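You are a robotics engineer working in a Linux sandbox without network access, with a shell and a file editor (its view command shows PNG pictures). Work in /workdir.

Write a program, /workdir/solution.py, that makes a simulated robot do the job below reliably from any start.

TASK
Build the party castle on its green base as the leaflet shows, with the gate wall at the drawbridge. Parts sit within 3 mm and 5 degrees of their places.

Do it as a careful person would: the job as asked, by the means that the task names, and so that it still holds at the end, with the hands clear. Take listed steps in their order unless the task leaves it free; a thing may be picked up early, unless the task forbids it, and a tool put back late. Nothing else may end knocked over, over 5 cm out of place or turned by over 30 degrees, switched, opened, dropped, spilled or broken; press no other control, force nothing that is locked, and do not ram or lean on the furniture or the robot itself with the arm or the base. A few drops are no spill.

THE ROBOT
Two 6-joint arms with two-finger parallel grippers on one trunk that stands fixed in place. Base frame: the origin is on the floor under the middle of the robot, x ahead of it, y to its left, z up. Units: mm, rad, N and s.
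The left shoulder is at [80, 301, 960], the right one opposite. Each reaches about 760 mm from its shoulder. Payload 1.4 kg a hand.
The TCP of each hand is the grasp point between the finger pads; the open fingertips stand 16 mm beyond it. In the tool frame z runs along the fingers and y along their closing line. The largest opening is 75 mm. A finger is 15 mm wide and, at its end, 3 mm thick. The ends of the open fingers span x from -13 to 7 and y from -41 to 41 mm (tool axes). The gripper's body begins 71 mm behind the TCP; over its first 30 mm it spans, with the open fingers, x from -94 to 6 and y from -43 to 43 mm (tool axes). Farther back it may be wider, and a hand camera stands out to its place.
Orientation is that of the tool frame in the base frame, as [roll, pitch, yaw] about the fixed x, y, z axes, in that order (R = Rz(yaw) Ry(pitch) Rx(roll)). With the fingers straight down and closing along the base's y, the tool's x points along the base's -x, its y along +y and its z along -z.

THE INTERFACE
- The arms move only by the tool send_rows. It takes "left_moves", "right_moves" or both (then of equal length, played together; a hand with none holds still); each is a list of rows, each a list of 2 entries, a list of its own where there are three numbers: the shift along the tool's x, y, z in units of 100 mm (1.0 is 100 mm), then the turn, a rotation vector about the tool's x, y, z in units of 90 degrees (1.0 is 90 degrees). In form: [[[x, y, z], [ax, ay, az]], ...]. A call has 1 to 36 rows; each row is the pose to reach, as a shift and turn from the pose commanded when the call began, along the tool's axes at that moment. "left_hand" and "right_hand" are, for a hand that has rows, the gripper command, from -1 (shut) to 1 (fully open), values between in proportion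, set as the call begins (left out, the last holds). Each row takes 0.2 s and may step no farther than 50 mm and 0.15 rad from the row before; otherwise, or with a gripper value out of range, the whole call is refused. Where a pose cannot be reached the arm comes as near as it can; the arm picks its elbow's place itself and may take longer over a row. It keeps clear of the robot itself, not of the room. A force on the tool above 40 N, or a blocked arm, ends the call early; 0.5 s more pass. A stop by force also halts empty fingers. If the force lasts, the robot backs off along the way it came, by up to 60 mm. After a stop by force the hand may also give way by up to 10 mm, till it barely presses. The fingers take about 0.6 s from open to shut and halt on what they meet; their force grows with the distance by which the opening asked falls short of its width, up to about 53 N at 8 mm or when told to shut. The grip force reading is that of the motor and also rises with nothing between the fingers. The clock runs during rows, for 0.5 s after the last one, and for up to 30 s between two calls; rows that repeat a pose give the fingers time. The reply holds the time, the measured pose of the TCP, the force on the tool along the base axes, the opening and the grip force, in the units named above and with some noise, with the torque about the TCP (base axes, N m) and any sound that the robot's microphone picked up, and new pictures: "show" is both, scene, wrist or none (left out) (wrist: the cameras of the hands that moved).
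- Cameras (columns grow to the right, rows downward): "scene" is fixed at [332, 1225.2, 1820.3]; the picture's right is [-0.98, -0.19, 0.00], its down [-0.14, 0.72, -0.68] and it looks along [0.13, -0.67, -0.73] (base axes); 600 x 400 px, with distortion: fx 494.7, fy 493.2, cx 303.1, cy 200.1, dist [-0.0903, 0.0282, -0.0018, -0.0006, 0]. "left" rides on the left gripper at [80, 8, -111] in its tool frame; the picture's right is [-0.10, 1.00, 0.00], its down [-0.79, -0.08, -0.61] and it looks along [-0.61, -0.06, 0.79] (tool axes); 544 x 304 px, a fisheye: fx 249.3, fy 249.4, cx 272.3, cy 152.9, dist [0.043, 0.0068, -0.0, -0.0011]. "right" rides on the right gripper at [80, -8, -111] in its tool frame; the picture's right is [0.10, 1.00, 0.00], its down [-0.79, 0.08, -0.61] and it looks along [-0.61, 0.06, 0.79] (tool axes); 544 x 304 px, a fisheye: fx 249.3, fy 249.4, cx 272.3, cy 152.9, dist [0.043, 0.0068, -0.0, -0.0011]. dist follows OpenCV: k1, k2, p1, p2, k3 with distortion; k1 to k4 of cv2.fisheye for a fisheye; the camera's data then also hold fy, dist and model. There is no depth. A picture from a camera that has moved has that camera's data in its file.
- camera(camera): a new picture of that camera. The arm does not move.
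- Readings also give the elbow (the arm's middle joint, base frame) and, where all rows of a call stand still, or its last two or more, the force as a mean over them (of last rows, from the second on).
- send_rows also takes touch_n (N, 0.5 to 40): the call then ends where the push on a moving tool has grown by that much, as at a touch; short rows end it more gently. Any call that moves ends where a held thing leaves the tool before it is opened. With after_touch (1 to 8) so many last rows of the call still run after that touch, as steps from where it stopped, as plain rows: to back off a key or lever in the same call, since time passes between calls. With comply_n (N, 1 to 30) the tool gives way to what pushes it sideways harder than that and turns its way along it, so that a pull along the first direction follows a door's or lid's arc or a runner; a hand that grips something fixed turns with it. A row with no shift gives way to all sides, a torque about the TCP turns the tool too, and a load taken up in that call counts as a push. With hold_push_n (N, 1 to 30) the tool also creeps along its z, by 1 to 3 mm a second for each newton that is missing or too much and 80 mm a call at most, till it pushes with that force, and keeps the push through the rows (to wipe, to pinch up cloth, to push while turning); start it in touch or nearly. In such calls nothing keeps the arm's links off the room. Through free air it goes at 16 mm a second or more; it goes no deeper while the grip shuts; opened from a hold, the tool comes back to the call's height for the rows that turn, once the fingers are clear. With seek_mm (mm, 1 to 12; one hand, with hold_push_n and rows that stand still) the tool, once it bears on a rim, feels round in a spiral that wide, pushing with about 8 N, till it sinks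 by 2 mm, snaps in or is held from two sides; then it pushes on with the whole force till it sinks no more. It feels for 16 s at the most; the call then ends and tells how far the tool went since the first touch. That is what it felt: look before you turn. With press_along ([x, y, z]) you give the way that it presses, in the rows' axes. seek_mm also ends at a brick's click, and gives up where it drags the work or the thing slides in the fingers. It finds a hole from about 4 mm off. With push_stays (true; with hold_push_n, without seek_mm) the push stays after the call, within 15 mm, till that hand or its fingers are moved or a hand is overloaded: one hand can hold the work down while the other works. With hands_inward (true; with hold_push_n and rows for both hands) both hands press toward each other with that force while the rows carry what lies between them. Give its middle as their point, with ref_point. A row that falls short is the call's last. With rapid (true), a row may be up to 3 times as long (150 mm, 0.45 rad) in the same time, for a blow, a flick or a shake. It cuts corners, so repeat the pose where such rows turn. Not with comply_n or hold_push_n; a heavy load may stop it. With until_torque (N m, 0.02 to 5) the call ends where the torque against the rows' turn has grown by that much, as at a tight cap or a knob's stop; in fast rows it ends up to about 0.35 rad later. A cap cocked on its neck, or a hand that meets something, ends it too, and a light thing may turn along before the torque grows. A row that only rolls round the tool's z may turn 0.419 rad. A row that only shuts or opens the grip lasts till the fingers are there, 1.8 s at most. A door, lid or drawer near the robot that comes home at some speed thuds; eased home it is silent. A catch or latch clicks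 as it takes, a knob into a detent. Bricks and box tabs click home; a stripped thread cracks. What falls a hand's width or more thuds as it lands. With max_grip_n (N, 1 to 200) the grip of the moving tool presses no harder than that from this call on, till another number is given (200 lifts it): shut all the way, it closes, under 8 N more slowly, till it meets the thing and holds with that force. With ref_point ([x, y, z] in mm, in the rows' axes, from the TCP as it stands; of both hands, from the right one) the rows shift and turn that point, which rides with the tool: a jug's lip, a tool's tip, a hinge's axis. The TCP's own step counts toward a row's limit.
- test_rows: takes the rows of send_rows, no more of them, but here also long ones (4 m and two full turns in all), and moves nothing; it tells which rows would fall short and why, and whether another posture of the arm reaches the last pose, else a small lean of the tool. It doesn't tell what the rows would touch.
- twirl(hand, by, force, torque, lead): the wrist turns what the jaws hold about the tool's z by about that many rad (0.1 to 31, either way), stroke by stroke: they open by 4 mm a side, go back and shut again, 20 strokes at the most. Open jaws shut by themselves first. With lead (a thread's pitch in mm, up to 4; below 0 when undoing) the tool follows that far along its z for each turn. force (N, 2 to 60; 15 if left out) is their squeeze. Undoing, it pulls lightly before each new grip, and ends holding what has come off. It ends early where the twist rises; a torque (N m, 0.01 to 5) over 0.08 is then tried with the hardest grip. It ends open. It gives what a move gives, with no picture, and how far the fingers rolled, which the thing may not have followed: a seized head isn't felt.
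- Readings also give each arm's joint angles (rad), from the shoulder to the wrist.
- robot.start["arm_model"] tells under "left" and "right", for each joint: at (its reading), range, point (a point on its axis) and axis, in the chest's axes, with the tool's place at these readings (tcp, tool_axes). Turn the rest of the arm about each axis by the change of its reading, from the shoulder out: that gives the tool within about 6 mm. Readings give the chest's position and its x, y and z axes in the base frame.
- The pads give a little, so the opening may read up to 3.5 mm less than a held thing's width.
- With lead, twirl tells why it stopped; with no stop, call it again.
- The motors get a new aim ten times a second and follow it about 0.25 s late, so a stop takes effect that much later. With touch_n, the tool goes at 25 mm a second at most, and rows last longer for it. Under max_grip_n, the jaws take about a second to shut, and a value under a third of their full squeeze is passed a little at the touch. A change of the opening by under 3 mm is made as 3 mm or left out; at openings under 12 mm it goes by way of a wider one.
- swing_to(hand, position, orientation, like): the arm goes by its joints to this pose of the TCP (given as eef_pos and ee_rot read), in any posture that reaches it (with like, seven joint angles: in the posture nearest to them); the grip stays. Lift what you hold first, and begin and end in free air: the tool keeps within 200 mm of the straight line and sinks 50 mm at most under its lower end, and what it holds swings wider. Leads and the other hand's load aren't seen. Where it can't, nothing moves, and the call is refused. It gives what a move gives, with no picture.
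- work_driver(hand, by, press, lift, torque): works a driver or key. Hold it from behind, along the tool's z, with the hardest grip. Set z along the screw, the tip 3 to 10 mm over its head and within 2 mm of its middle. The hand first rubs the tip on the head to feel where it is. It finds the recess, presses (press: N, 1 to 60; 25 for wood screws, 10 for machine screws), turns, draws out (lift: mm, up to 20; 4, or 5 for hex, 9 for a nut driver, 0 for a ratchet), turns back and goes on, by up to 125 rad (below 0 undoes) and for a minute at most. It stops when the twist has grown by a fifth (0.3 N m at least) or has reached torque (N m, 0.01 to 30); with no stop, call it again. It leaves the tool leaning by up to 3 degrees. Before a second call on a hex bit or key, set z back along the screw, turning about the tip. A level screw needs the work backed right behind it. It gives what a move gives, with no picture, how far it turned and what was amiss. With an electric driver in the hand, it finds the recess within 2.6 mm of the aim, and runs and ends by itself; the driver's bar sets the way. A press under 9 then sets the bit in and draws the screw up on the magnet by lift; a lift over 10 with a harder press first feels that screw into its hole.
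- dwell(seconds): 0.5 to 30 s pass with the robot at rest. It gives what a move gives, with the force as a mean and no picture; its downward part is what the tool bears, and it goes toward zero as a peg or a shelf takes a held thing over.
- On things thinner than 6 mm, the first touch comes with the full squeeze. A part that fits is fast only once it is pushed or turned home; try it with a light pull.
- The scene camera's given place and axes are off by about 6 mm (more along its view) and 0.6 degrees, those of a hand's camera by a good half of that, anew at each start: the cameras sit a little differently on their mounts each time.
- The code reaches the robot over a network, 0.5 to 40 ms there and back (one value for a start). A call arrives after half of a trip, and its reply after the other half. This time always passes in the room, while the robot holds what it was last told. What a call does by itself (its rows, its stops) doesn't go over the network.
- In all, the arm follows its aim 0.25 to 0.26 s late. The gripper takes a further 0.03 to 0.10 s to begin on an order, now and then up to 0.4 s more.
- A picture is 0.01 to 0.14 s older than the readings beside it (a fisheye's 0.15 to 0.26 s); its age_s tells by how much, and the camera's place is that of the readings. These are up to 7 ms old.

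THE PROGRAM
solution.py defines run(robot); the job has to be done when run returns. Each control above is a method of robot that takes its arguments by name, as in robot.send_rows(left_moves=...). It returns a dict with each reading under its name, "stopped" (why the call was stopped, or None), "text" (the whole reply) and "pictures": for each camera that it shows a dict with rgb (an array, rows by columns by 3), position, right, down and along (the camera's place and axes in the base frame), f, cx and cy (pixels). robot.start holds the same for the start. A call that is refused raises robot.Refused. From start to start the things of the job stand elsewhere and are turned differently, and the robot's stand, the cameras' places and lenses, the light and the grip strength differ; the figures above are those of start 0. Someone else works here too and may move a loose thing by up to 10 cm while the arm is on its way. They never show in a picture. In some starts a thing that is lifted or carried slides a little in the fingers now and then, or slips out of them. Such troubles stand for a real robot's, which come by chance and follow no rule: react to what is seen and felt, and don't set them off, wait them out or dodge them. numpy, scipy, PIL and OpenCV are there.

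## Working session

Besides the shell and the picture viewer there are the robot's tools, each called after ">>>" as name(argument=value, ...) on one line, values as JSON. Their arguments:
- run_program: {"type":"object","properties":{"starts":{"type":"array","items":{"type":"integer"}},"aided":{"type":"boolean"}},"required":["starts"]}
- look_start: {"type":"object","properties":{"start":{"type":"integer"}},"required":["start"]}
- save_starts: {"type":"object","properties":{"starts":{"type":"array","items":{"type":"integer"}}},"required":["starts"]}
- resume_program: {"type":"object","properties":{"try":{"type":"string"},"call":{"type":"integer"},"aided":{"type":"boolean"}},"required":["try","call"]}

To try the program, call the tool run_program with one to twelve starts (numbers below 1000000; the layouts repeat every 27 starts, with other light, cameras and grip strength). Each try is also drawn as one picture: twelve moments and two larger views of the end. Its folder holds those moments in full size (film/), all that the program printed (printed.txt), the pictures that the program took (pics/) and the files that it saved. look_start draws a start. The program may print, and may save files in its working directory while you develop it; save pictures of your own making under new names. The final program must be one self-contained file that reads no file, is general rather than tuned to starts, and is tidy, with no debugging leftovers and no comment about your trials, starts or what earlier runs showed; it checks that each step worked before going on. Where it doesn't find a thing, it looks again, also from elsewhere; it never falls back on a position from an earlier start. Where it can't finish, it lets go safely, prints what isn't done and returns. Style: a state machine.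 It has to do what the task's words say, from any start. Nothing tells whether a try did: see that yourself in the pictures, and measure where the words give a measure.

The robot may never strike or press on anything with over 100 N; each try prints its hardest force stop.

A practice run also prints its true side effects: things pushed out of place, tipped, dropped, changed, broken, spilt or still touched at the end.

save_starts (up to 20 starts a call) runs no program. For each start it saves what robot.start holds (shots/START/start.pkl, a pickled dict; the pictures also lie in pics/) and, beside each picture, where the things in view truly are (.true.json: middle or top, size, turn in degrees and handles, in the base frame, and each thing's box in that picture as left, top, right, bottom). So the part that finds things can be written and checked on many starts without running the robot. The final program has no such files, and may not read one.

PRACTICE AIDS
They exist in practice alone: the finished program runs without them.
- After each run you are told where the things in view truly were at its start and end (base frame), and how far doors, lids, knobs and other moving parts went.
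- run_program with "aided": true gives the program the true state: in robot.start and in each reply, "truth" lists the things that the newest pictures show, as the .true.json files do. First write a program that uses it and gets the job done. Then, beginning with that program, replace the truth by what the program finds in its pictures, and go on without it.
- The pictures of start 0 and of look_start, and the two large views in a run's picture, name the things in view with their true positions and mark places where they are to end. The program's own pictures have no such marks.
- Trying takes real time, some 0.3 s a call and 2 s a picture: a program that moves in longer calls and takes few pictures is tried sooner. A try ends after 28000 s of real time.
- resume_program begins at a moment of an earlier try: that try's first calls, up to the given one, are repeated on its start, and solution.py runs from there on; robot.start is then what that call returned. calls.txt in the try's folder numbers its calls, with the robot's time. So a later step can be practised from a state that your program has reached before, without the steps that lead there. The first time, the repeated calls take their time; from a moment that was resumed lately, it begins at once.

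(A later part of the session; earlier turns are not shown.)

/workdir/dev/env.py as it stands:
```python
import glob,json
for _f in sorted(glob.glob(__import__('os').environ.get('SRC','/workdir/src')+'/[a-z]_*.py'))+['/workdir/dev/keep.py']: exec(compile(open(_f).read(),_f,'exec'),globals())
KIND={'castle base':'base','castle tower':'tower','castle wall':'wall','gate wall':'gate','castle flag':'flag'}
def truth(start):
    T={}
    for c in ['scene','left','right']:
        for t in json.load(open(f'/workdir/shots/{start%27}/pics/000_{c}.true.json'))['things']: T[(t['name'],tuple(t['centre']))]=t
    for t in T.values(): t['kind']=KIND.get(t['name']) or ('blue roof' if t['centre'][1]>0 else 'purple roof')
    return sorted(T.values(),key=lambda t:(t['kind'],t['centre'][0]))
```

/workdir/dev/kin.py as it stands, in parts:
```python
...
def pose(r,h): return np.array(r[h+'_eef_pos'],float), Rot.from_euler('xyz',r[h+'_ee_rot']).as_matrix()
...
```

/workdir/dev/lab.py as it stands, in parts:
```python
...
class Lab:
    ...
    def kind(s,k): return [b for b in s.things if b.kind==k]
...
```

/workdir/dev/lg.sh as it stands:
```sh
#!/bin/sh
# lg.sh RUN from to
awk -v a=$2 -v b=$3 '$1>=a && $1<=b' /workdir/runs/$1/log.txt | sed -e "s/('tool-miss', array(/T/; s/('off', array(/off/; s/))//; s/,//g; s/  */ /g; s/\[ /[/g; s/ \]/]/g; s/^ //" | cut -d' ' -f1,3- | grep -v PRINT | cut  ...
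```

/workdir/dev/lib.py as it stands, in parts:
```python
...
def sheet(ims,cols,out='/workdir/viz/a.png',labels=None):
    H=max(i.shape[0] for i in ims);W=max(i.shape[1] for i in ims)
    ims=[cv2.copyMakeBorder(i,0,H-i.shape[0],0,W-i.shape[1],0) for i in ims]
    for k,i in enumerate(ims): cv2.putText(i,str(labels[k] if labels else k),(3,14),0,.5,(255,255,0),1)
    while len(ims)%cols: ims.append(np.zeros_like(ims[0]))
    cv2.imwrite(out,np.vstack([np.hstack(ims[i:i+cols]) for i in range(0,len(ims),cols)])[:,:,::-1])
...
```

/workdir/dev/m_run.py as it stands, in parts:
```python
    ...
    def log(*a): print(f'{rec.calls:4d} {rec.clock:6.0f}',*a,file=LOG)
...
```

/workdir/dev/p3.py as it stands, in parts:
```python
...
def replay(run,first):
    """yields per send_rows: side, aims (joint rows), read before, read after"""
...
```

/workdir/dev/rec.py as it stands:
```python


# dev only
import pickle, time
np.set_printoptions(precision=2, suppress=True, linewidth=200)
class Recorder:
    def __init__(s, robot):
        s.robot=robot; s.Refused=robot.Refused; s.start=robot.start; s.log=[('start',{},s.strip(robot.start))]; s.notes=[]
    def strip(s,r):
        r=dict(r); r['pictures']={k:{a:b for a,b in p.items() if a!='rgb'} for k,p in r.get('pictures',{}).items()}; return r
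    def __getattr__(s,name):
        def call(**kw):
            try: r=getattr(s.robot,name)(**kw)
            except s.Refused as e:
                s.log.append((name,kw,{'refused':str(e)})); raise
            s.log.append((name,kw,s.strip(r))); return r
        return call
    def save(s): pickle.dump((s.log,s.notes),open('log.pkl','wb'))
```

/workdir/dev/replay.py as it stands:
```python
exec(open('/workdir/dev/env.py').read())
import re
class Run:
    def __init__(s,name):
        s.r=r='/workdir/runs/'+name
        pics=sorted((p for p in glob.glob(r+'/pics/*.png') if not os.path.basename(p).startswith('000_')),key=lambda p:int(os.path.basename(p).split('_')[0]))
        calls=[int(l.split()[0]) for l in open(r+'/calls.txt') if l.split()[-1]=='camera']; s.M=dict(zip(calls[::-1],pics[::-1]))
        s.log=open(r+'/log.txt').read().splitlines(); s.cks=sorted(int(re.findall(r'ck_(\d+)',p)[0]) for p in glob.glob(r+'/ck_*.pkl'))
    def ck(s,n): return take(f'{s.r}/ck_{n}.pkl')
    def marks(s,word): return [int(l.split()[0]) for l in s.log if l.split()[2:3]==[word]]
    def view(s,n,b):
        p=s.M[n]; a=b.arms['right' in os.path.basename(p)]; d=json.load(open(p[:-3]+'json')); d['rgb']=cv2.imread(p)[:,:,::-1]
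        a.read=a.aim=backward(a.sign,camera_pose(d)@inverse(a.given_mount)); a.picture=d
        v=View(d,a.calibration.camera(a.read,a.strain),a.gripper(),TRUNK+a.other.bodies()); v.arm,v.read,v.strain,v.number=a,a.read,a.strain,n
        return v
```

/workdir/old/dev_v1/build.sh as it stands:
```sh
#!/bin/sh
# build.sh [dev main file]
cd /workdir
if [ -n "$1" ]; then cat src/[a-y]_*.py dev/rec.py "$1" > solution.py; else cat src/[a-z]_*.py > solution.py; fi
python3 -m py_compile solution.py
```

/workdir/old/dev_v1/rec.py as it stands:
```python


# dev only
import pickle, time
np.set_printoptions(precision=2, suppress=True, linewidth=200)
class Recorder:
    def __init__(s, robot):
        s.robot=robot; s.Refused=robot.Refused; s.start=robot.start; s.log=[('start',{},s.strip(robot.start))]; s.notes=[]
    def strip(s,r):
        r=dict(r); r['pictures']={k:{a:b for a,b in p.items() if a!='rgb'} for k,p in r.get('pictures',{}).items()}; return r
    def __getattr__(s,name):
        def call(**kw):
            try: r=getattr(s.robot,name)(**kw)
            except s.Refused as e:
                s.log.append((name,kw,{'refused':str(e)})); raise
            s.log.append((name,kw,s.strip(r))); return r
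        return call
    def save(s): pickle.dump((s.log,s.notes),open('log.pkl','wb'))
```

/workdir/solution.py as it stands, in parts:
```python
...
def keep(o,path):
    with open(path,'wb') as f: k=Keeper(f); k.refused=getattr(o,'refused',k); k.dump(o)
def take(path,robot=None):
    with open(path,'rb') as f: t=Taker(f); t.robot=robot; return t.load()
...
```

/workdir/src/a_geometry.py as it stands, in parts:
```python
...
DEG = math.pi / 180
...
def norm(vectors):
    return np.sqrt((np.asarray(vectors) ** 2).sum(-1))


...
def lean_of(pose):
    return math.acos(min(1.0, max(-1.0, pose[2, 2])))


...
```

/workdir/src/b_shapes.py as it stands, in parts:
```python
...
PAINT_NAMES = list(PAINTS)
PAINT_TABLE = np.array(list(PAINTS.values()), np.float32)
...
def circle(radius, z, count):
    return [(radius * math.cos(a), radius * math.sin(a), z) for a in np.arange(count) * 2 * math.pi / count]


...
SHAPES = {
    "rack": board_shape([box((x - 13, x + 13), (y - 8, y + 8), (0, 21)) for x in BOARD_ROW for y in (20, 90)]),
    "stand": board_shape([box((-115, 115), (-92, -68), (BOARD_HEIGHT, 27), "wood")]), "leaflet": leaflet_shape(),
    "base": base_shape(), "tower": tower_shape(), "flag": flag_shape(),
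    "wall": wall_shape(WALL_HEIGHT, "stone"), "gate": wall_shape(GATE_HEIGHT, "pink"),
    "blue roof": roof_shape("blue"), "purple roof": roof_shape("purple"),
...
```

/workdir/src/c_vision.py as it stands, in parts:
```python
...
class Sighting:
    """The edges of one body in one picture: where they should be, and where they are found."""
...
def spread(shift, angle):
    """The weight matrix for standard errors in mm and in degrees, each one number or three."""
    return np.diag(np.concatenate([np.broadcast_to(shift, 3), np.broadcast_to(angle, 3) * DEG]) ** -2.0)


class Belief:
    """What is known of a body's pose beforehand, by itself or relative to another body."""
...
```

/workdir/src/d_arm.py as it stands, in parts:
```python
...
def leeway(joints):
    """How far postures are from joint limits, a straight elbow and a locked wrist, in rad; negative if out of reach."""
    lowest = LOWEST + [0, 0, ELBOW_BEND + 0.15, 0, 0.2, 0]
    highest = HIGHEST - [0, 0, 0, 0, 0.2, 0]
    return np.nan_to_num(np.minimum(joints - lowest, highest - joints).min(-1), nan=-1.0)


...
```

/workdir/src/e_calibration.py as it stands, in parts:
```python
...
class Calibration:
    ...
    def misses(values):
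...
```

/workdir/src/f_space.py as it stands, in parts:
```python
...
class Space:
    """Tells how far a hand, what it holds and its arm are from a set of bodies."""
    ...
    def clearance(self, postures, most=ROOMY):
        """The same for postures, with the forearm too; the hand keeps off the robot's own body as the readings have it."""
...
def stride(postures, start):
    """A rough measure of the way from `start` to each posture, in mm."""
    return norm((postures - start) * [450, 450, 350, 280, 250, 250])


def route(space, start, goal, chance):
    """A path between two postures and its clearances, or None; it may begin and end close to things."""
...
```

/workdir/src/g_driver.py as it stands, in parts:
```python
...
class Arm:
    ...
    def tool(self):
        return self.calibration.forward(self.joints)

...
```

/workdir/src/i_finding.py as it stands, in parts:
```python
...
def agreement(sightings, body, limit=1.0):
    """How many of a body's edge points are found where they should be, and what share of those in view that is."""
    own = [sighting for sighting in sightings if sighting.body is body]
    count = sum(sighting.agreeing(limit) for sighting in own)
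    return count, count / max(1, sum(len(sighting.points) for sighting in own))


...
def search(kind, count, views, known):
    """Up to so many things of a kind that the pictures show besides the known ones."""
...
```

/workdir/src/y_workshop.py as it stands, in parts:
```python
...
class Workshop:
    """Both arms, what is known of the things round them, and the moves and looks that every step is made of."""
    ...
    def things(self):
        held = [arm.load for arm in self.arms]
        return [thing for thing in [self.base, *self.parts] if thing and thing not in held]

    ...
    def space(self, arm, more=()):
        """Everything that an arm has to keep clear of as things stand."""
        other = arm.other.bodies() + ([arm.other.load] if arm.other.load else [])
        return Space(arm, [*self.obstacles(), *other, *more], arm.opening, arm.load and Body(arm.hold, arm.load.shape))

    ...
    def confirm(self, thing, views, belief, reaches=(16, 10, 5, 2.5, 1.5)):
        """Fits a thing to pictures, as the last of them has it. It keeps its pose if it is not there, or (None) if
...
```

```bash
cd /workdir && grep -l "no free way" runs/03*/log.txt | tr '\n' ' '; cat > dev/t68.py <<'EOF'
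exec(open('/workdir/dev/replay.py').read())
for r,n,k in [('038_start173',807,0),('038_start171',757,0),('038_start186',40,1)]+eval(sys.argv[1] if sys.argv[1:] else '[]'):
    R=Run(r); b=R.ck(n); a=b.arms[k]; sp=b.space(a)
    print(r,[l.split()[2] for l in R.log if l.split()[0].isdigit() and int(l.split()[0])<=n and l.split()[2].isupper()][-9:])
    print(' q',a.joints,'leeway',a.calibration.leeway(a.joints).round(2),'tool',np.int32(a.tool[:3,3]),'other',np.int32(a.other.tool[:3,3]),stride(a.other.parked,a.other.joints).round(),'clear',sp.clearance([a.joints,a.parked]))
    for o in sp.bodies:
        c=Space(a,[o],a.opening).clearance([a.joints])[0]
        if c<21: print('   ',getattr(o,'kind',np.int32(o.centre)),round(c,1))
    for j in range(3): t=time.time(); f=route(sp,a.joints,a.parked,np.random.default_rng(j)); print('  route',bool(f),round(time.time()-t,1),end='')
    print('  other',bool(route(b.space(a.other),a.other.joints,a.other.parked,b.chance)))
EOF
python3 dev/t68.py
```

```text
runs/034_start161/log.txt runs/038_start171/log.txt runs/038_start173/log.txt runs/038_start186/log.txt 038_start173 ['APPROACH', 'TROUBLE', 'PRINT', 'RECOVER', 'CHOOSE', 'APPROACH', 'TROUBLE', 'PRINT', 'END']
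 q [ 0.23  0.79  1.04  1.1   0.95 -1.21] leeway 0.43 tool [532 126 914] other [375  35 970] 701.0 clear [22. 22.]
  route False 0.4  route False 0.5  route False 0.5  other True
038_start171 ['CHECK_PLACE', 'CHOOSE', 'APPROACH', 'GRASP', 'TROUBLE', 'PRINT', 'RECOVER', 'CHOOSE', 'APPROACH']
 q [0.55 0.01 2.13 0.71 2.09 1.6 ] leeway 0.42 tool [364 163 914] other [ 248 -390 1020] 5.0 clear [22. 22.]
  route True 0.0  route True 0.0  route True 0.0  other True
038_start186 ['PREPARE', 'TROUBLE', 'PRINT', 'RECOVER', 'PREPARE']
 q [ 1.26  1.1   0.56  1.42  2.2  -1.05] leeway 0.09 tool [333 131 927] other [ 249  390 1023] 5.0 clear [22. 22.]
  route False 0.1  route False 0.1  route False 0.1  other True
```

```bash
cd /workdir && dev/lg.sh 038_start173 660 680 170 | cut -c1-170; python3 dev/ov.py 038_start173 669 674 683 684 688 689 -s 3 -c 420 -n 3
```

```text
663 GRASP
663 confirm purple roof True [-7.9 -0.6 -1.3 -0.4 -0.7 0.] 40:92 T[44.6 84.7 171.6 17.5 -5.9 8.4] true [-8 -4 -1] L19
665 confirm purple roof None [0. 0. 0. 0. 0. 0.] 12:87/3:85 T[-0.8 11.9 52.8 0.4 0.4 0.3] true [-8 -4 -1] L19
667 confirm purple roof None [0. 0. 0. 0. 0. 0.] 12:83/4:85/4:85 T[-0.8 5.6 18.4 0.2 0.1 -0.2] true [-8 -4 -1] L19
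669 confirm purple roof False [0. 0. 0. 0. 0. 0.] 30:85/11:86/9:86/8:86 T[-2.9 0.3 -0.3 0.2 0.4 -0.] true [-8 -4 -1] L19
675 trim F [-3.7 -2. 1.8]
676 grip 0 -> 53.2 F [-3.8 -1.4 1.5]
678 grip 0 -> 52.8 F [-1.1 -0.1 -3.]
678 CHOOSE
678 CARRY
679 POST_OBSERVER
no picture 674
```

View /workdir/viz/a.png

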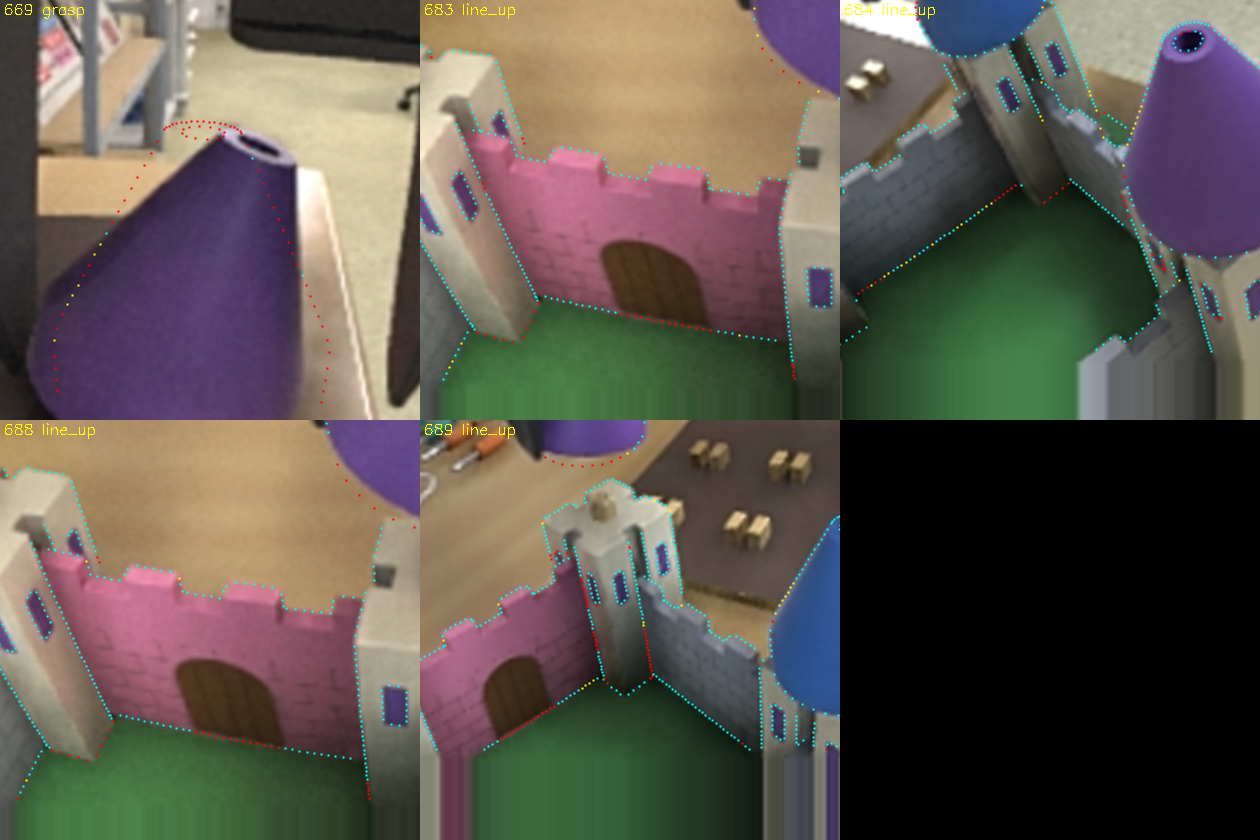

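```bash
cd /workdir && cat > dev/t69.py <<'EOF'
import re,glob,collections,numpy as np,sys
S=collections.defaultdict(list); H=collections.defaultdict(list)
for f in sorted(glob.glob('/workdir/runs/03[3-9]*/log.txt')+glob.glob('/workdir/runs/0[4-9]*/log.txt')):
    st=None;k=0;kind=None
    for l in open(f):
        w=l.split()
        if len(w)==3 and w[2].isupper(): st=w[2];k=0
        if len(w)>3 and w[2]=='->': kind=re.search(r'tower|wall|gate|roof|flag',l).group()
        m=re.search(r'confirm .*?(True|False|None) \[.*?\] (?:\S*/)?(\d+):(\d+)',l)
        if m and st=='GRASP':
            S[kind,k].append((int(m[2])/max(1,int(m[3])),m[1],f.split('/')[3][-9:].replace('_start','/'),w[0],int(m[3]))); k+=1
        m=re.search(r'part (\d+):(\d+)/(\d+):(\d+)',l)
        if m and st=='LINE_UP': H[kind].append((int(m[1])/max(1,int(m[2])),int(m[2]),f.split('/')[3][-3:],w[0]))
for k in sorted(S):
    v=sorted(S[k]); print(k,len(v),np.percentile([x[0] for x in v],[3,10,50]).round(2),'pts',int(np.percentile([x[4] for x in v],5)),[f'{x[2][-3:]}@{x[3]}{x[1][0]}{x[0]:.2f}' for x in v if x[0]<.55][:7])
for k in H:
    v=sorted(H[k]); print(k,len(v),np.percentile([x[0] for x in v],[1,3,10,50]).round(2),np.percentile([x[1] for x in v],[1,10,50]),collections.Counter(x[2] for x in v if x[0]<.35 and x[1]>35).most_common(6))
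EOF
python3 dev/t69.py | tr -d "'"
```

```text
(flag, 0) 80 [0.26 0.57 0.82] pts 66 [163@700N0.14, 153@959N0.17, 141@700N0.24, 178@609N0.30, 149@760T0.44, 178@654T0.46, 156@969T0.53]
(flag, 1) 79 [0.48 0.61 0.8 ] pts 58 [178@695N0.01, 153@956N0.20, 163@702T0.48, 153@961T0.49]
(flag, 2) 78 [0.57 0.63 0.85] pts 59 [163@704N0.26, 175@593T0.48]
(flag, 3) 78 [0.4  0.61 0.79] pts 56 [163@706N0.32, 150@607N0.33, 175@595N0.35, 171@667T0.50, 172@771T0.55]
(gate, 0) 20 [0.8  0.83 0.89] pts 67 []
(gate, 1) 20 [0.93 0.94 0.99] pts 49 []
(gate, 2) 20 [0.81 0.85 0.97] pts 38 []
(gate, 3) 20 [0.52 0.69 0.92] pts 30 [171@424N0.32]
(roof, 0) 86 [0.45 0.61 0.87] pts 45 [152@665N0.01, 173@621N0.38, 173@663T0.43, 172@548T0.45, 163@634T0.51, 155@616T0.55]
(roof, 1) 86 [0.   0.47 0.81] pts 52 [141@614F0.00, 156@760F0.00, 185@486F0.00, 152@667N0.00, 173@665N0.04, 155@618N0.04, 163@636N0.05]
(roof, 2) 82 [0.04 0.12 0.73] pts 52 [152@669N0.00, 161@542N0.02, 155@620N0.04, 163@638N0.04, 173@667N0.05, 186@549N0.05, 161@494N0.08]
(roof, 3) 81 [0.05 0.17 0.66] pts 52 [155@622N0.00, 152@671F0.03, 186@551N0.04, 172@554N0.07, 161@544N0.08, 173@669F0.09, 163@640N0.11]
(tower, 0) 97 [0.8  0.88 0.98] pts 155 []
(tower, 1) 97 [0.73 0.86 0.96] pts 155 [187@279F0.06, 187@256T0.55]
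(tower, 2) 96 [0.69 0.86 0.95] pts 110 []
(tower, 3) 93 [0.64 0.82 0.94] pts 144 [152@252N0.04]
(wall, 0) 61 [0.63 0.66 0.98] pts 51 [155@410T0.53]
(wall, 1) 61 [0.65 0.93 1.  ] pts 39 [155@412T0.46, 163@306T0.48]
(wall, 2) 61 [0.3  0.9  0.96] pts 26 [163@308F0.00, 163@369N0.00, 155@414N0.38]
(wall, 3) 60 [0.73 0.9  0.96] pts 25 [184@394N0.00, 155@416T0.53]
tower 561 [0.31 0.34 0.51 0.92] [172. 184. 213.] [(156, 22)]
wall 296 [0.52 0.66 0.79 0.91] [19. 28. 38.] []
gate 95 [0.7  0.75 0.85 0.95] [20. 31. 40.] []
roof 458 [0.09 0.11 0.17 0.6 ] [44. 56. 74.] [(152, 96), (173, 11), (161, 6), (155, 1), (163, 1)]
flag 409 [0.   0.45 0.66 0.87] [19.24 36.8  51.  ] [(175, 2)]
```

```bash
cd /workdir && cat dev/ov.py; cat > dev/ov2.py <<'EOF'
# ov2.py RUNstart@call ... : overlays from several runs, cropped round the last body fitted
exec(open('/workdir/dev/replay.py').read())
ims=[];L=[];sc=float(os.environ.get('S',2)); box=int(os.environ.get('B',380))
for a in sys.argv[1:]:
    s,n=a.split('@'); n=int(n); r=os.path.basename(sorted(glob.glob(f'/workdir/runs/*start{s}'))[-1]); R=Run(r)
    F=[f for f in pickle.load(open(R.r+'/fits.pkl','rb')) if f[1]==n]; im=cv2.resize(cv2.imread(R.M[n])[:,:,::-1],None,fx=sc,fy=sc,interpolation=cv2.INTER_CUBIC); P=F[0 if os.environ.get('FIRST') else -1][3]
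    for x,y,e in P: cv2.circle(im,(int((x+.5)*sc),int((y+.5)*sc)),0,(255,0,0) if np.isnan(e) else (255,255,0) if abs(e)>1 else (0,255,255))
    c=(P[:,:2].min(0)+P[:,:2].max(0))/2*sc; ims.append(cv2.getRectSubPix(im,(box,box),(int(c[0]),int(c[1])))[::-1,::-1].copy()); L.append(a)
sheet(ims,int(os.environ.get('N',5)),labels=L)
EOF
python3 dev/ov2.py 152@665 152@669 155@618 163@636 161@542 186@549 161@494 172@554 163@704 178@695
```

```text
# ov.py RUN call [call...] [-c crop] : overlays of the fits made on the pictures of these calls
import sys,pickle,glob,cv2,numpy as np
a=sys.argv[1:]; crop=0; cols=2; sc=1.5
for k in('-c','-n','-s'):
    if k in a:
        i=a.index(k); v=float(a[i+1]); del a[i:i+2]
        if k=='-c': crop=int(v)
        elif k=='-n': cols=int(v)
        else: sc=v
r=glob.glob('/workdir/runs/'+a[0])[0]; F=pickle.load(open(r+'/fits.pkl','rb')); ims=[]
import os
pics=sorted((p for p in glob.glob(r+'/pics/*.png') if not os.path.basename(p).startswith('000_')),key=lambda p:int(os.path.basename(p).split('_')[0]))
calls=[int(l.split()[0]) for l in open(r+'/calls.txt') if l.split()[-1]=='camera']; M=dict(zip(calls[::-1],pics[::-1]))
for n in map(int,a[1:]):
    p=[M[n]] if n in M else []
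    if not p: print('no picture',n); continue
    im=cv2.resize(cv2.imread(p[0]),None,fx=sc,fy=sc,interpolation=cv2.INTER_CUBIC); f=[x for x in F if x[1]==n]; c=np.array(im.shape[1::-1])/2
    if f:
        P=f[-1][3]; c=(np.median(P[:,:2],0)+.5)*sc
        for u,v,e in P:
            x,y=int(round((u+.5)*sc-.5)),int(round((v+.5)*sc-.5)); im[max(y,0):max(y+1+(sc>2),0),max(x,0):max(x+1+(sc>2),0)]=(0,0,255) if np.isnan(e) else (0,255,255) if abs(e)>1 else (255,255,0)
    if crop: im=cv2.getRectSubPix(im,(crop,crop),(int(c[0]),int(c[1])))
    im=im[::-1,::-1].copy(); cv2.putText(im,f'{n} {f[-1][0] if f else ""}',(3,14),0,.5,(0,255,255),1); ims.append(im)
while len(ims)%cols: ims.append(0*ims[0])
cv2.imwrite('/workdir/viz/a.png',np.vstack([np.hstack(ims[i:i+cols]) for i in range(0,len(ims),cols)]))Traceback (most recent call last):
  File "/workdir/dev/ov2.py", line 6, in <module>
    F=[f for f in pickle.load(open(R.r+'/fits.pkl','rb')) if f[1]==n]; im=cv2.resize(cv2.imread(R.M[n])[:,:,::-1],None,fx=sc,fy=sc,interpolation=cv2.INTER_CUBIC); P=F[0 if os.environ.get('FIRST') else -1][3]
                                                                                                ~~~^^^
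KeyError: 665
```

View /workdir/viz/a.png

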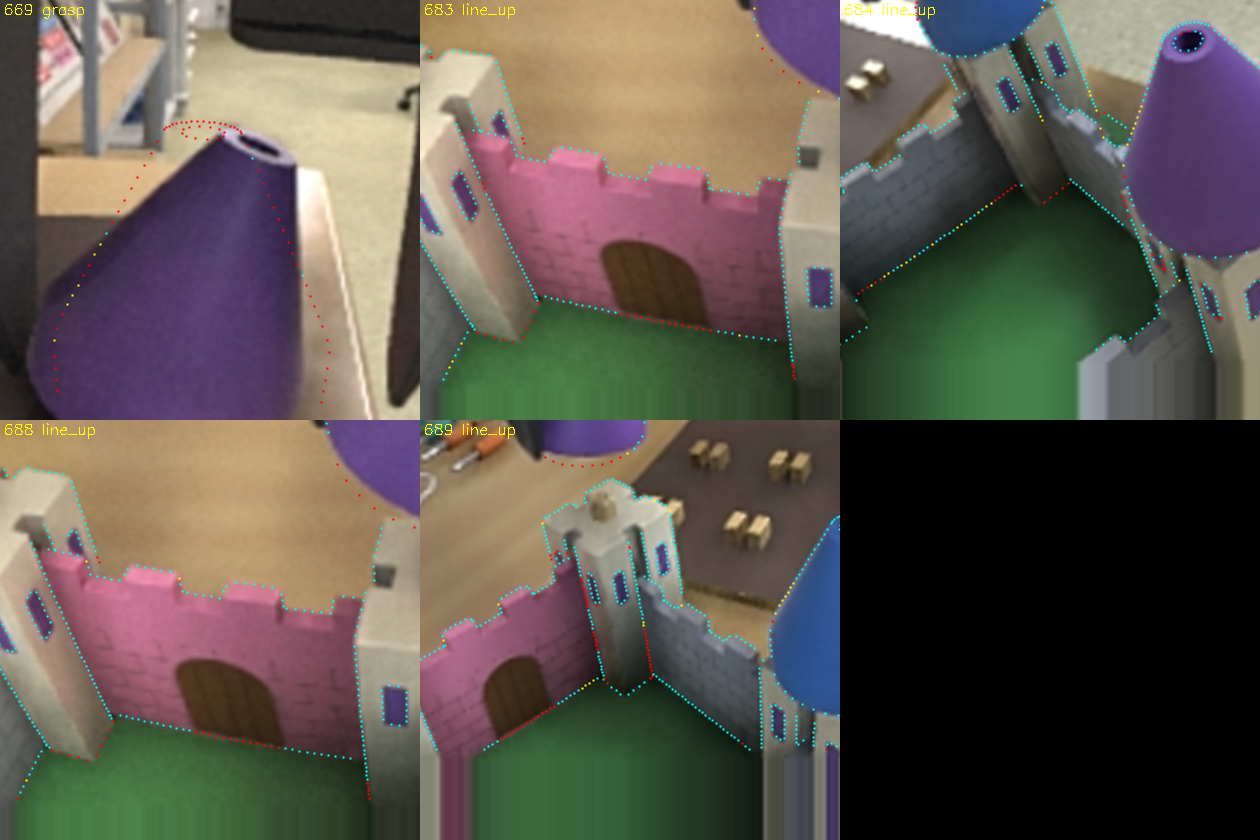

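```bash
cd /workdir && python3 dev/ov2.py 152@667 152@671 155@618 163@636 161@542 186@549 161@494 172@554 163@704 178@695
```

```text
(no output)
```

View /workdir/viz/a.png

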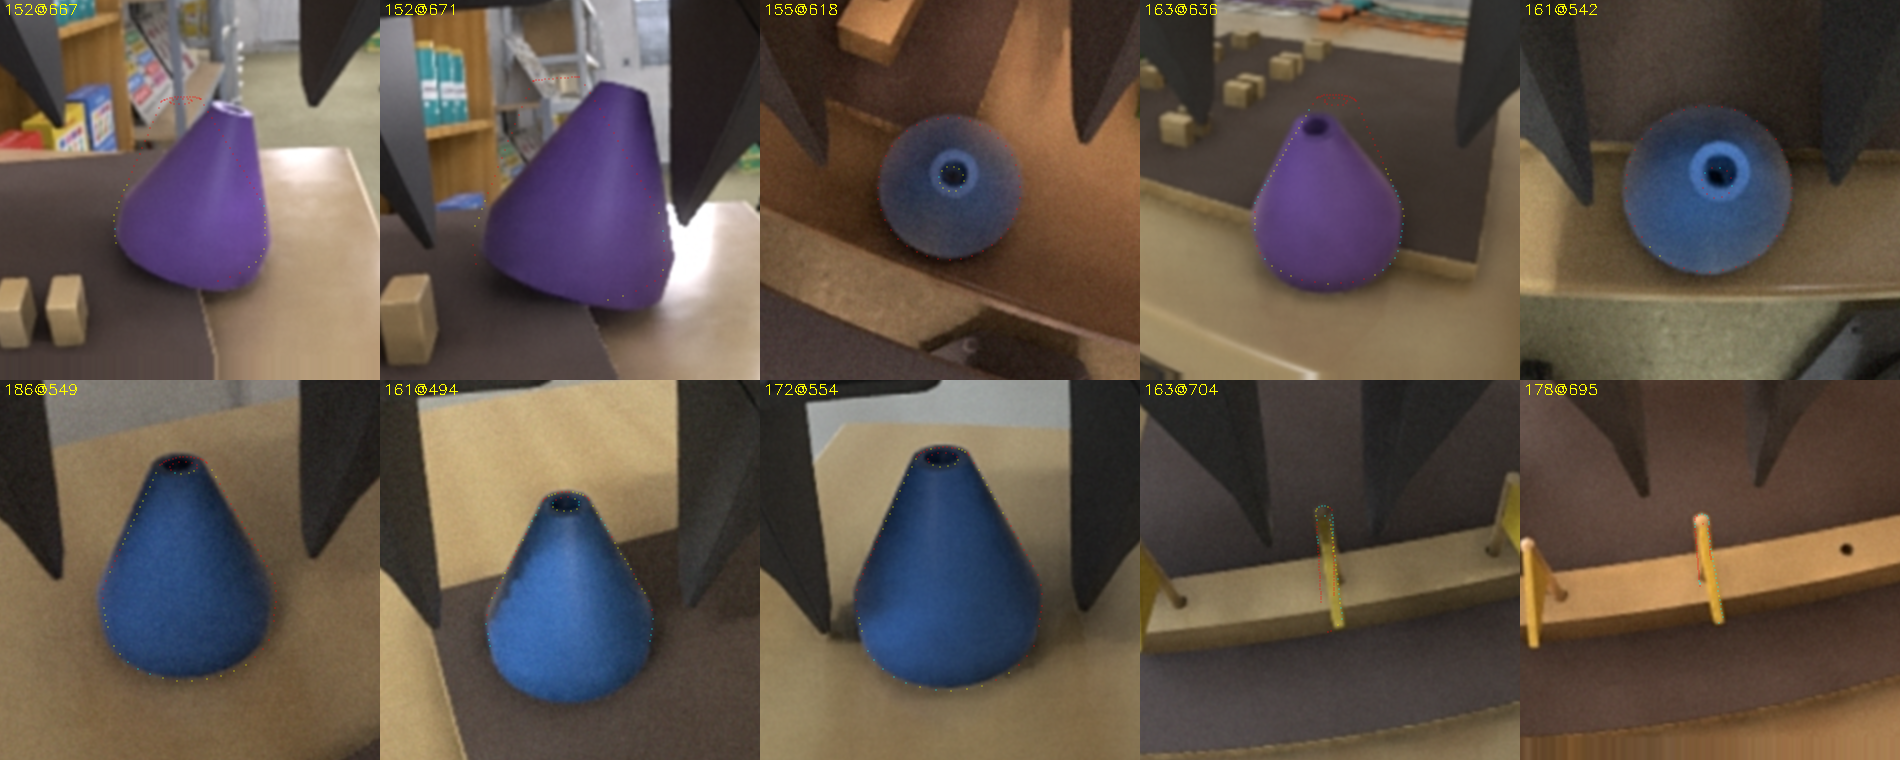

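```bash
cd /workdir && cat > dev/roofset.py <<'EOF'
exec(open('/workdir/dev/replay.py').read())
out=[]
for r in sorted(glob.glob('runs/03[3-8]_*')):
    r=os.path.basename(r); R=Run(r)
    for i,l in enumerate(R.log):
        w=l.split()
        if w[2:3]==['->'] and 'roof' in l:
            n=int(w[0]); c=np.array(re.search(r'\[(.*?)\]',l)[1].split(),float); calls=[]
            for m in R.log[i+1:]:
                if ' grip ' in m or 'CHOOSE' in m: break
                if 'confirm' in m and int(m.split()[0]) in R.M: calls.append(int(m.split()[0])); lean=re.search(r' L(\d+)',m)
            if len(calls)<3 or n not in R.cks: continue
            b=R.ck(n); p=min(b.parts,key=lambda p:norm(p.centre-c))
            for a in b.arms: a.opening=75; a.read=a.aim=a.parked
            V=[R.view(k,b) for k in dict.fromkeys(calls)]
            for v in V: v.arm=None
            out.append((f'{r[-3:]}@{n}',p,[t for t in b.things()+b.fixtures if t is not p],V,int(lean[1]) if lean else -1))
keep(out,'/tmp/roofset.pkl'); print(len(out))
EOF
python3 dev/roofset.py
cat > dev/t70.py <<'EOF'
exec(open('/workdir/dev/env.py').read())
D=take('/tmp/roofset.pkl'); S={}
w=Workshop.__new__(Workshop); w.fixtures=[]
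for name,p,others,V,lean in D:
    w.things=lambda:others; p.shape=SHAPES[p.kind]; level=abs(p.pose[2,:3]).max()>0.9999; bel=Belief(p,spread([5,5,2],[0.7 if level else 4]*2+[0.1])); res=[]
    f0=fit
    def fit(*a,**k):
        r=f0(*a,**k); res.append(agreement(r[0][-1:],p)[1]); return r
    for k in range(len(V)): w.confirm(p,V[:k+1],bel,(16,10,5,2.5,1.5) if k==0 else (10,5,2.5,1.5))
    fit=f0; S[name]=(p.kind[0],res,lean,lean_of(p.pose)/DEG)
for c in 'bp':
    A=np.array([(v[1]+[np.nan])[:4] for v in S.values() if v[0]==c and abs(v[2]-v[3])<8]); print(c,len(A),np.nanpercentile(A,[0,5,20,50],axis=0).round(2).tolist())
print(*[f'{k}{v[0]}{np.round(v[1],2)}L{v[2]}/{v[3]:.0f}' for k,v in S.items() if min(v[1])<.5 or abs(v[2]-v[3])>=8],sep='\n')
EOF
python3 dev/t70.py
```

```text
82
b 40 [[0.23, 0.25, 0.0, nan], [0.52, 0.29, 0.29, nan], [0.69, 0.53, 0.42, nan], [0.77, 0.67, 0.58, nan]]
p 39 [[0.37, 0.37, 0.19, nan], [0.53, 0.42, 0.33, nan], [0.76, 0.67, 0.48, nan], [0.87, 0.79, 0.72, nan]]
149@555p[0.72 0.88 0.43]L0/0
149@609p[0.48 0.55 0.48]L15/15
149@649b[0.53 0.39 0.44]L0/1
150@475b[0.62 0.59 0.38]L0/0
150@517b[0.91 0.71 0.43]L0/0
150@553p[0.64 0.42 0.45]L0/1
152@525p[0.68 0.77 0.49]L0/1
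152@625b[0.87 0.4  0.36]L0/1
152@660p[0.15 0.24 0.11]L20/0
155@494p[0.8  0.58 0.45]L12/14
155@611b[0.23 0.25 0.  ]L13/12
161@485b[0.55 0.41 0.29]L0/1
161@534b[0.31 0.27 0.35]L12/13
161@572p[0.81 0.4  0.19]L17/17
163@629p[0.34 0.3  0.34]L19/0
188@472p[0.54 0.46 0.43]L16/16
188@603b[0.56 0.29 0.25]L12/13
172@543b[0.6  0.41 0.38]L0/0
173@658p[0.16 0.12 0.17]L19/0
175@465b[0.8  0.62 0.41]L0/0
175@548p[0.37 0.37 0.33]L15/16
184@615b[0.8  0.67 0.48]L0/0
186@540b[0.72 0.46 0.49]L0/0
187@537p[0.9  0.79 0.47]L0/0
187@660p[0.69 0.52 0.32]L0/0
numpy/lib/_nanfunctions_impl.py:1617: RuntimeWarning: All-NaN slice encountered
  return fnb._ureduce(a,
```

```bash
cd /workdir && cat > /tmp/v.py <<'EOF'
import sys
mode=sys.argv[1]
src=open('/workdir/dev/t70.py').read()
pre='''
if 'A' in mode:
    def agreeing(self,limit=1.0): return int((abs(self.misses()[0])<limit*max(1,190/norm(self.body.centre-self.view.pose[:3,3]))).sum())
    Sighting.agreeing=agreeing
if 'B' in mode: PAINT_TABLE[PAINT_NAMES.index('blue'),2]=0.15
if 'C' in mode: PAINT_TABLE[PAINT_NAMES.index('blue'),2]=0.0; PAINT_TABLE[PAINT_NAMES.index('purple'),2]=0.2
if 'D' in mode: PAINT_TABLE[PAINT_NAMES.index('purple'),4]=0.32
'''
src=src.replace("D=take(",pre+"D=take(").replace("min(v[1])<.5","min(v[1])<.4")
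exec(src)
EOF
for m in A AB AC ACD; do echo == $m; python3 /tmp/v.py $m 2>/dev/null | tr '\n' ' ' | sed 's/, nan//g; s/0\././g'; echo; done
```

```text
== A
b 40 [[.23, .25, .0], [.52, .36, .35], [.7, .59, .5], [.78, .69, .66]] p 39 [[.37, .37, .21], [.54, .48, .44], [.78, .7, .53], [.89, .84, .77]] 152@625b[.88 .4  .36]L0/1 152@660p[.15 .26 .14]L20/0 155@611b[.23 .25 .  ]L13/12 161@534b[.31 .29 .35]L12/13 161@572p[.81 .4  .21]L17/17 163@629p[.36 .35 .43]L19/2 188@603b[.56 .37 .35]L12/13 173@658p[.18 .15 .21]L19/0 175@548p[.37 .37 .37]L15/16 
== AB
b 40 [[.83, .65, .0], [.9, .84, .79], [.93, .92, .89], [.98, .96, .95]] p 39 [[.37, .37, .21], [.54, .48, .44], [.78, .7, .53], [.89, .84, .77]] 152@660p[.15 .26 .14]L20/0 155@611b[.85 .65 .  ]L13/13 161@572p[.81 .4  .21]L17/17 163@629p[.36 .35 .43]L19/2 173@658p[.18 .15 .21]L19/0 175@548p[.37 .37 .37]L15/16 
== AC
b 40 [[.81, .79, .0], [.93, .92, .88], [.95, .94, .94], [.99, .97, .97]] p 39 [[.75, .71, .68], [.8, .74, .74], [.89, .9, .85], [.97, .96, .95]] 152@660p[.22 .29 .2 ]L20/0 155@611b[.94 .79 .  ]L13/13 163@629p[.34 .39 .44]L19/2 173@658p[.34 .19 .24]L19/0 
== ACD
b 40 [[.81, .79, .0], [.93, .92, .88], [.95, .94, .94], [.99, .97, .97]] p 39 [[.77, .71, .68], [.8, .74, .75], [.88, .92, .84], [.96, .95, .95]] 152@660p[.2  .25 .19]L20/0 155@611b[.94 .79 .  ]L13/13 163@629p[.33 .39 .46]L19/2 173@658p[.35 .19 .26]L19/0 
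```

```bash
cd /workdir && sed -i 's/x\[0\]<.35 and x\[1\]>35/x[0]<.55 and x[1]>35/; s/collections.Counter(x\[2\] for/collections.Counter((x[2],int(x[3])\/\/50*50) for/' dev/t69.py && python3 dev/t69.py | tail -5 | tr -d "'" | cut -c1-250; dev/lg.sh 034_start156 235 300 150 | grep -v -E "shake|miss" | head -30
```

```text
tower 561 [0.31 0.34 0.51 0.92] [172. 184. 213.] [((156, 300), 16), ((156, 250), 14), ((156, 350), 13), ((188, 100), 8), ((156, 400), 7), ((188, 150), 3)]
wall 296 [0.52 0.66 0.79 0.91] [19. 28. 38.] []
gate 95 [0.7  0.75 0.85 0.95] [20. 31. 40.] []
roof 458 [0.09 0.11 0.17 0.6 ] [44. 56. 74.] [((152, 850), 14), ((152, 750), 14), ((152, 950), 14), ((152, 700), 13), ((152, 1000), 13), ((152, 800), 12)]
flag 409 [0.   0.45 0.66 0.87] [19.24 36.8  51.  ] [((175, 650), 3), ((153, 900), 3), ((178, 650), 2), ((175, 600), 1), ((150, 750), 1), ((141, 700), 1)]
235 confirm tower True [-0.6 -1. -0.2 -0.1 -0.4 0.2] 243:249/301:344 T[-11.4 11.2 59.1 0.9 0.3 0.4] true [-6 3 3] L90 Y-2
237 confirm tower True [0.6 1. -0.2 0.4 -0.2 -0.] 243:249/300:344/318:350 T[-4.7 1.8 20.8 0.4 0.5 0.1] true [-6 2 3] L90 Y-26
239 confirm tower True [-0.2 0.1 -0.3 0.1 -0. 0.] 244:249/299:344/318:350/306:348 T[0.4 1.5 1.8 0.3 0.4 -0.] true [-6 2 3] L90 Y-40
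245 trim F [2. 4.8 -2.5]
246 grip 0 -> 46.3 F [-1.1 -2. -0.4]
248 grip 0 -> 46.3 F [2. 4.2 -3.]
249 SLID [5.7 -1.4 -10.8 -0.5 5.2 -0.1] 128:159 46.3 true [-12 1 6] L90 Y-1
249 CHOOSE
249 CARRY
251 POST_OBSERVER
254 LINE_UP
256 SLID [-6.5 2.5 -0.4 0.2 0.6 3.4] 81:162/142:183 46.3 true [-6 3 -1] L2 Y4
256 castle base 28:28/191:212 [-0.2 0.5 -0.] part 71:212/118:178 cam 3.0 2.0 true [-7 4 -1] L2 Y12
259 castle base 11:43/156:173 [0. 0.2 0.2] part 81:212/144:234 cam 2.9 2.7 off [-0.6 -2.7 12.8 -0.5 0.4 89.9] true [-7 4 -1] L1 Y12
262 castle base 16:37/170:191 [-0.1 0.2 -0.] part 76:212/135:230 cam 3.5 2.9 true [-6 4 -2] L1 Y12
265 castle base 20:34/174:194 [0. 0.1 0.] part 78:199/153:234 cam 3.3 3.3 true [-7 4 -1] L1 Y12
268 castle base 17:35/176:196 [-0. 0. -0.1] part 80:199/153:230 cam 3.3 3.1 true [-7 4 -2] L1 Y12
270 dip F [-2.4 2.8 6.9]
272 castle base 1:17/154:186 [0.1 -0.1 0.] part 71:200/130:229 cam 2.6 2.7 off [1.5 -0.9 9.9 -0.7 -0.9 90.2] true [-6 5 -2] L0 Y12
275 castle base 18:35/171:191 [0.1 0. -0.] part 73:212/164:227 cam 3.2 3.2 true [-7 4 -1] L1 Y12
278 castle base 16:36/171:193 [0. -0.1 0.] part 73:211/164:223 cam 3.6 3.7 true [-7 4 -1] L1 Y12
281 castle base 17:34/173:194 [0.1 0. -0.] part 71:212/158:233 cam 3.5 3.5 true [-7 4 -2] L1 Y12
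283 dip F [-1.8 1.3 6.1]
285 castle base 1:16/159:185 [-0. -0. -0.] part 71:212/138:230 cam 3.0 2.9 off [1.4 -0.8 9.8 -0.7 0.3 91.2] true [-7 4 -2] L1 Y12
288 castle base 8:37/163:185 [0. -0. 0.] part 80:212/131:233 cam 3.3 3.3 true [-7 4 -1] L1 Y12
291 castle base 13:35/169:191 [0.1 0. -0.] part 77:212/135:237 cam 3.8 3.6 true [-7 5 -1] L1 Y12
294 castle base 14:34/171:194 [0.1 0. 0.] part 80:212/146:228 cam 3.4 3.4 true [-6 4 -1] L2 Y11
295 dip F [-2.7 2. 6.3]
297 castle base 1:16/159:185 [0. 0. 0.] part 72:212/152:237 cam 3.2 3.0 off [1.4 -0.8 10.1 -1.7 0.3 91.6] true [-6 4 -2] L1 Y11
300 castle base 10:36/169:189 [0.1 -0. 0.] part 70:212/156:235 cam 3.5 3.7 true [-7 4 -1] L1 Y12
```

```bash
cd /workdir && wc -l src/* && cat dev/build.sh dev/options.txt && ls dev | head -120
```

```text
   103 src/a_geometry.py
   242 src/b_shapes.py
   240 src/c_vision.py
   126 src/d_arm.py
    81 src/e_calibration.py
   161 src/f_space.py
   192 src/g_driver.py
   231 src/i_finding.py
   281 src/j_planning.py
   350 src/y_workshop.py
   517 src/z_builder.py
  2524 total
#!/bin/sh
# build.sh [dev main file]
cd /workdir
if [ -n "$1" ]; then cat src/[a-z]_*.py dev/keep.py "$@" > solution.py; else cat src/[a-z]_*.py > solution.py; fi
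python3 -m py_compile solution.py
parts=99 troubles=8 views=1
base_lib.py
build.sh
c1.py
cal.pkl
crop.py
ed.py
env.py
f1.py
f2.py
f3.py
f4.py
fake.py
flagset.py
g1.py
k1.py
k2.py
keep.py
kin.py
l1.py
l2.py
lab.py
lb.sh
lg.sh
lib.py
m.py
m_cal.py
m_probe.py
m_run.py
m_survey.py
options.txt
ov.py
ov2.py
p1.py
p2.py
p3.py
p4.py
p5.py
p6.py
p7.py
plot.py
rec.py
replay.py
res.pkl
roofset.py
show.py
sim.py
sm.sh
t1.py
t2.py
t20.py
t21.py
t22.py
t23.py
t24.py
t25.py
t26.py
t27.py
t28.py
t29.py
t3.py
t30.py
t31.py
t32.py
t33.py
t34.py
t35.py
t36.py
t37.py
t38.py
t39.py
t4.py
t40.py
t41.py
t42.py
t43.py
t44.py
t45.py
t46.py
t47.py
t48.py
t49.py
t5.py
t50.py
t51.py
t52.py
t53.py
t54.py
t55.py
t56.py
t57.py
t58.py
t59.py
t6.py
t60.py
t61.py
t62.py
t63.py
t64.py
t65.py
t66.py
t67.py
t68.py
t69.py
t7.py
t70.py
t8.py
t9.py
tile.py
txt.py
v1.py
v2.py
v3.py
v4.py
x1.py
x2.py
x_keep.py
z1.py
```

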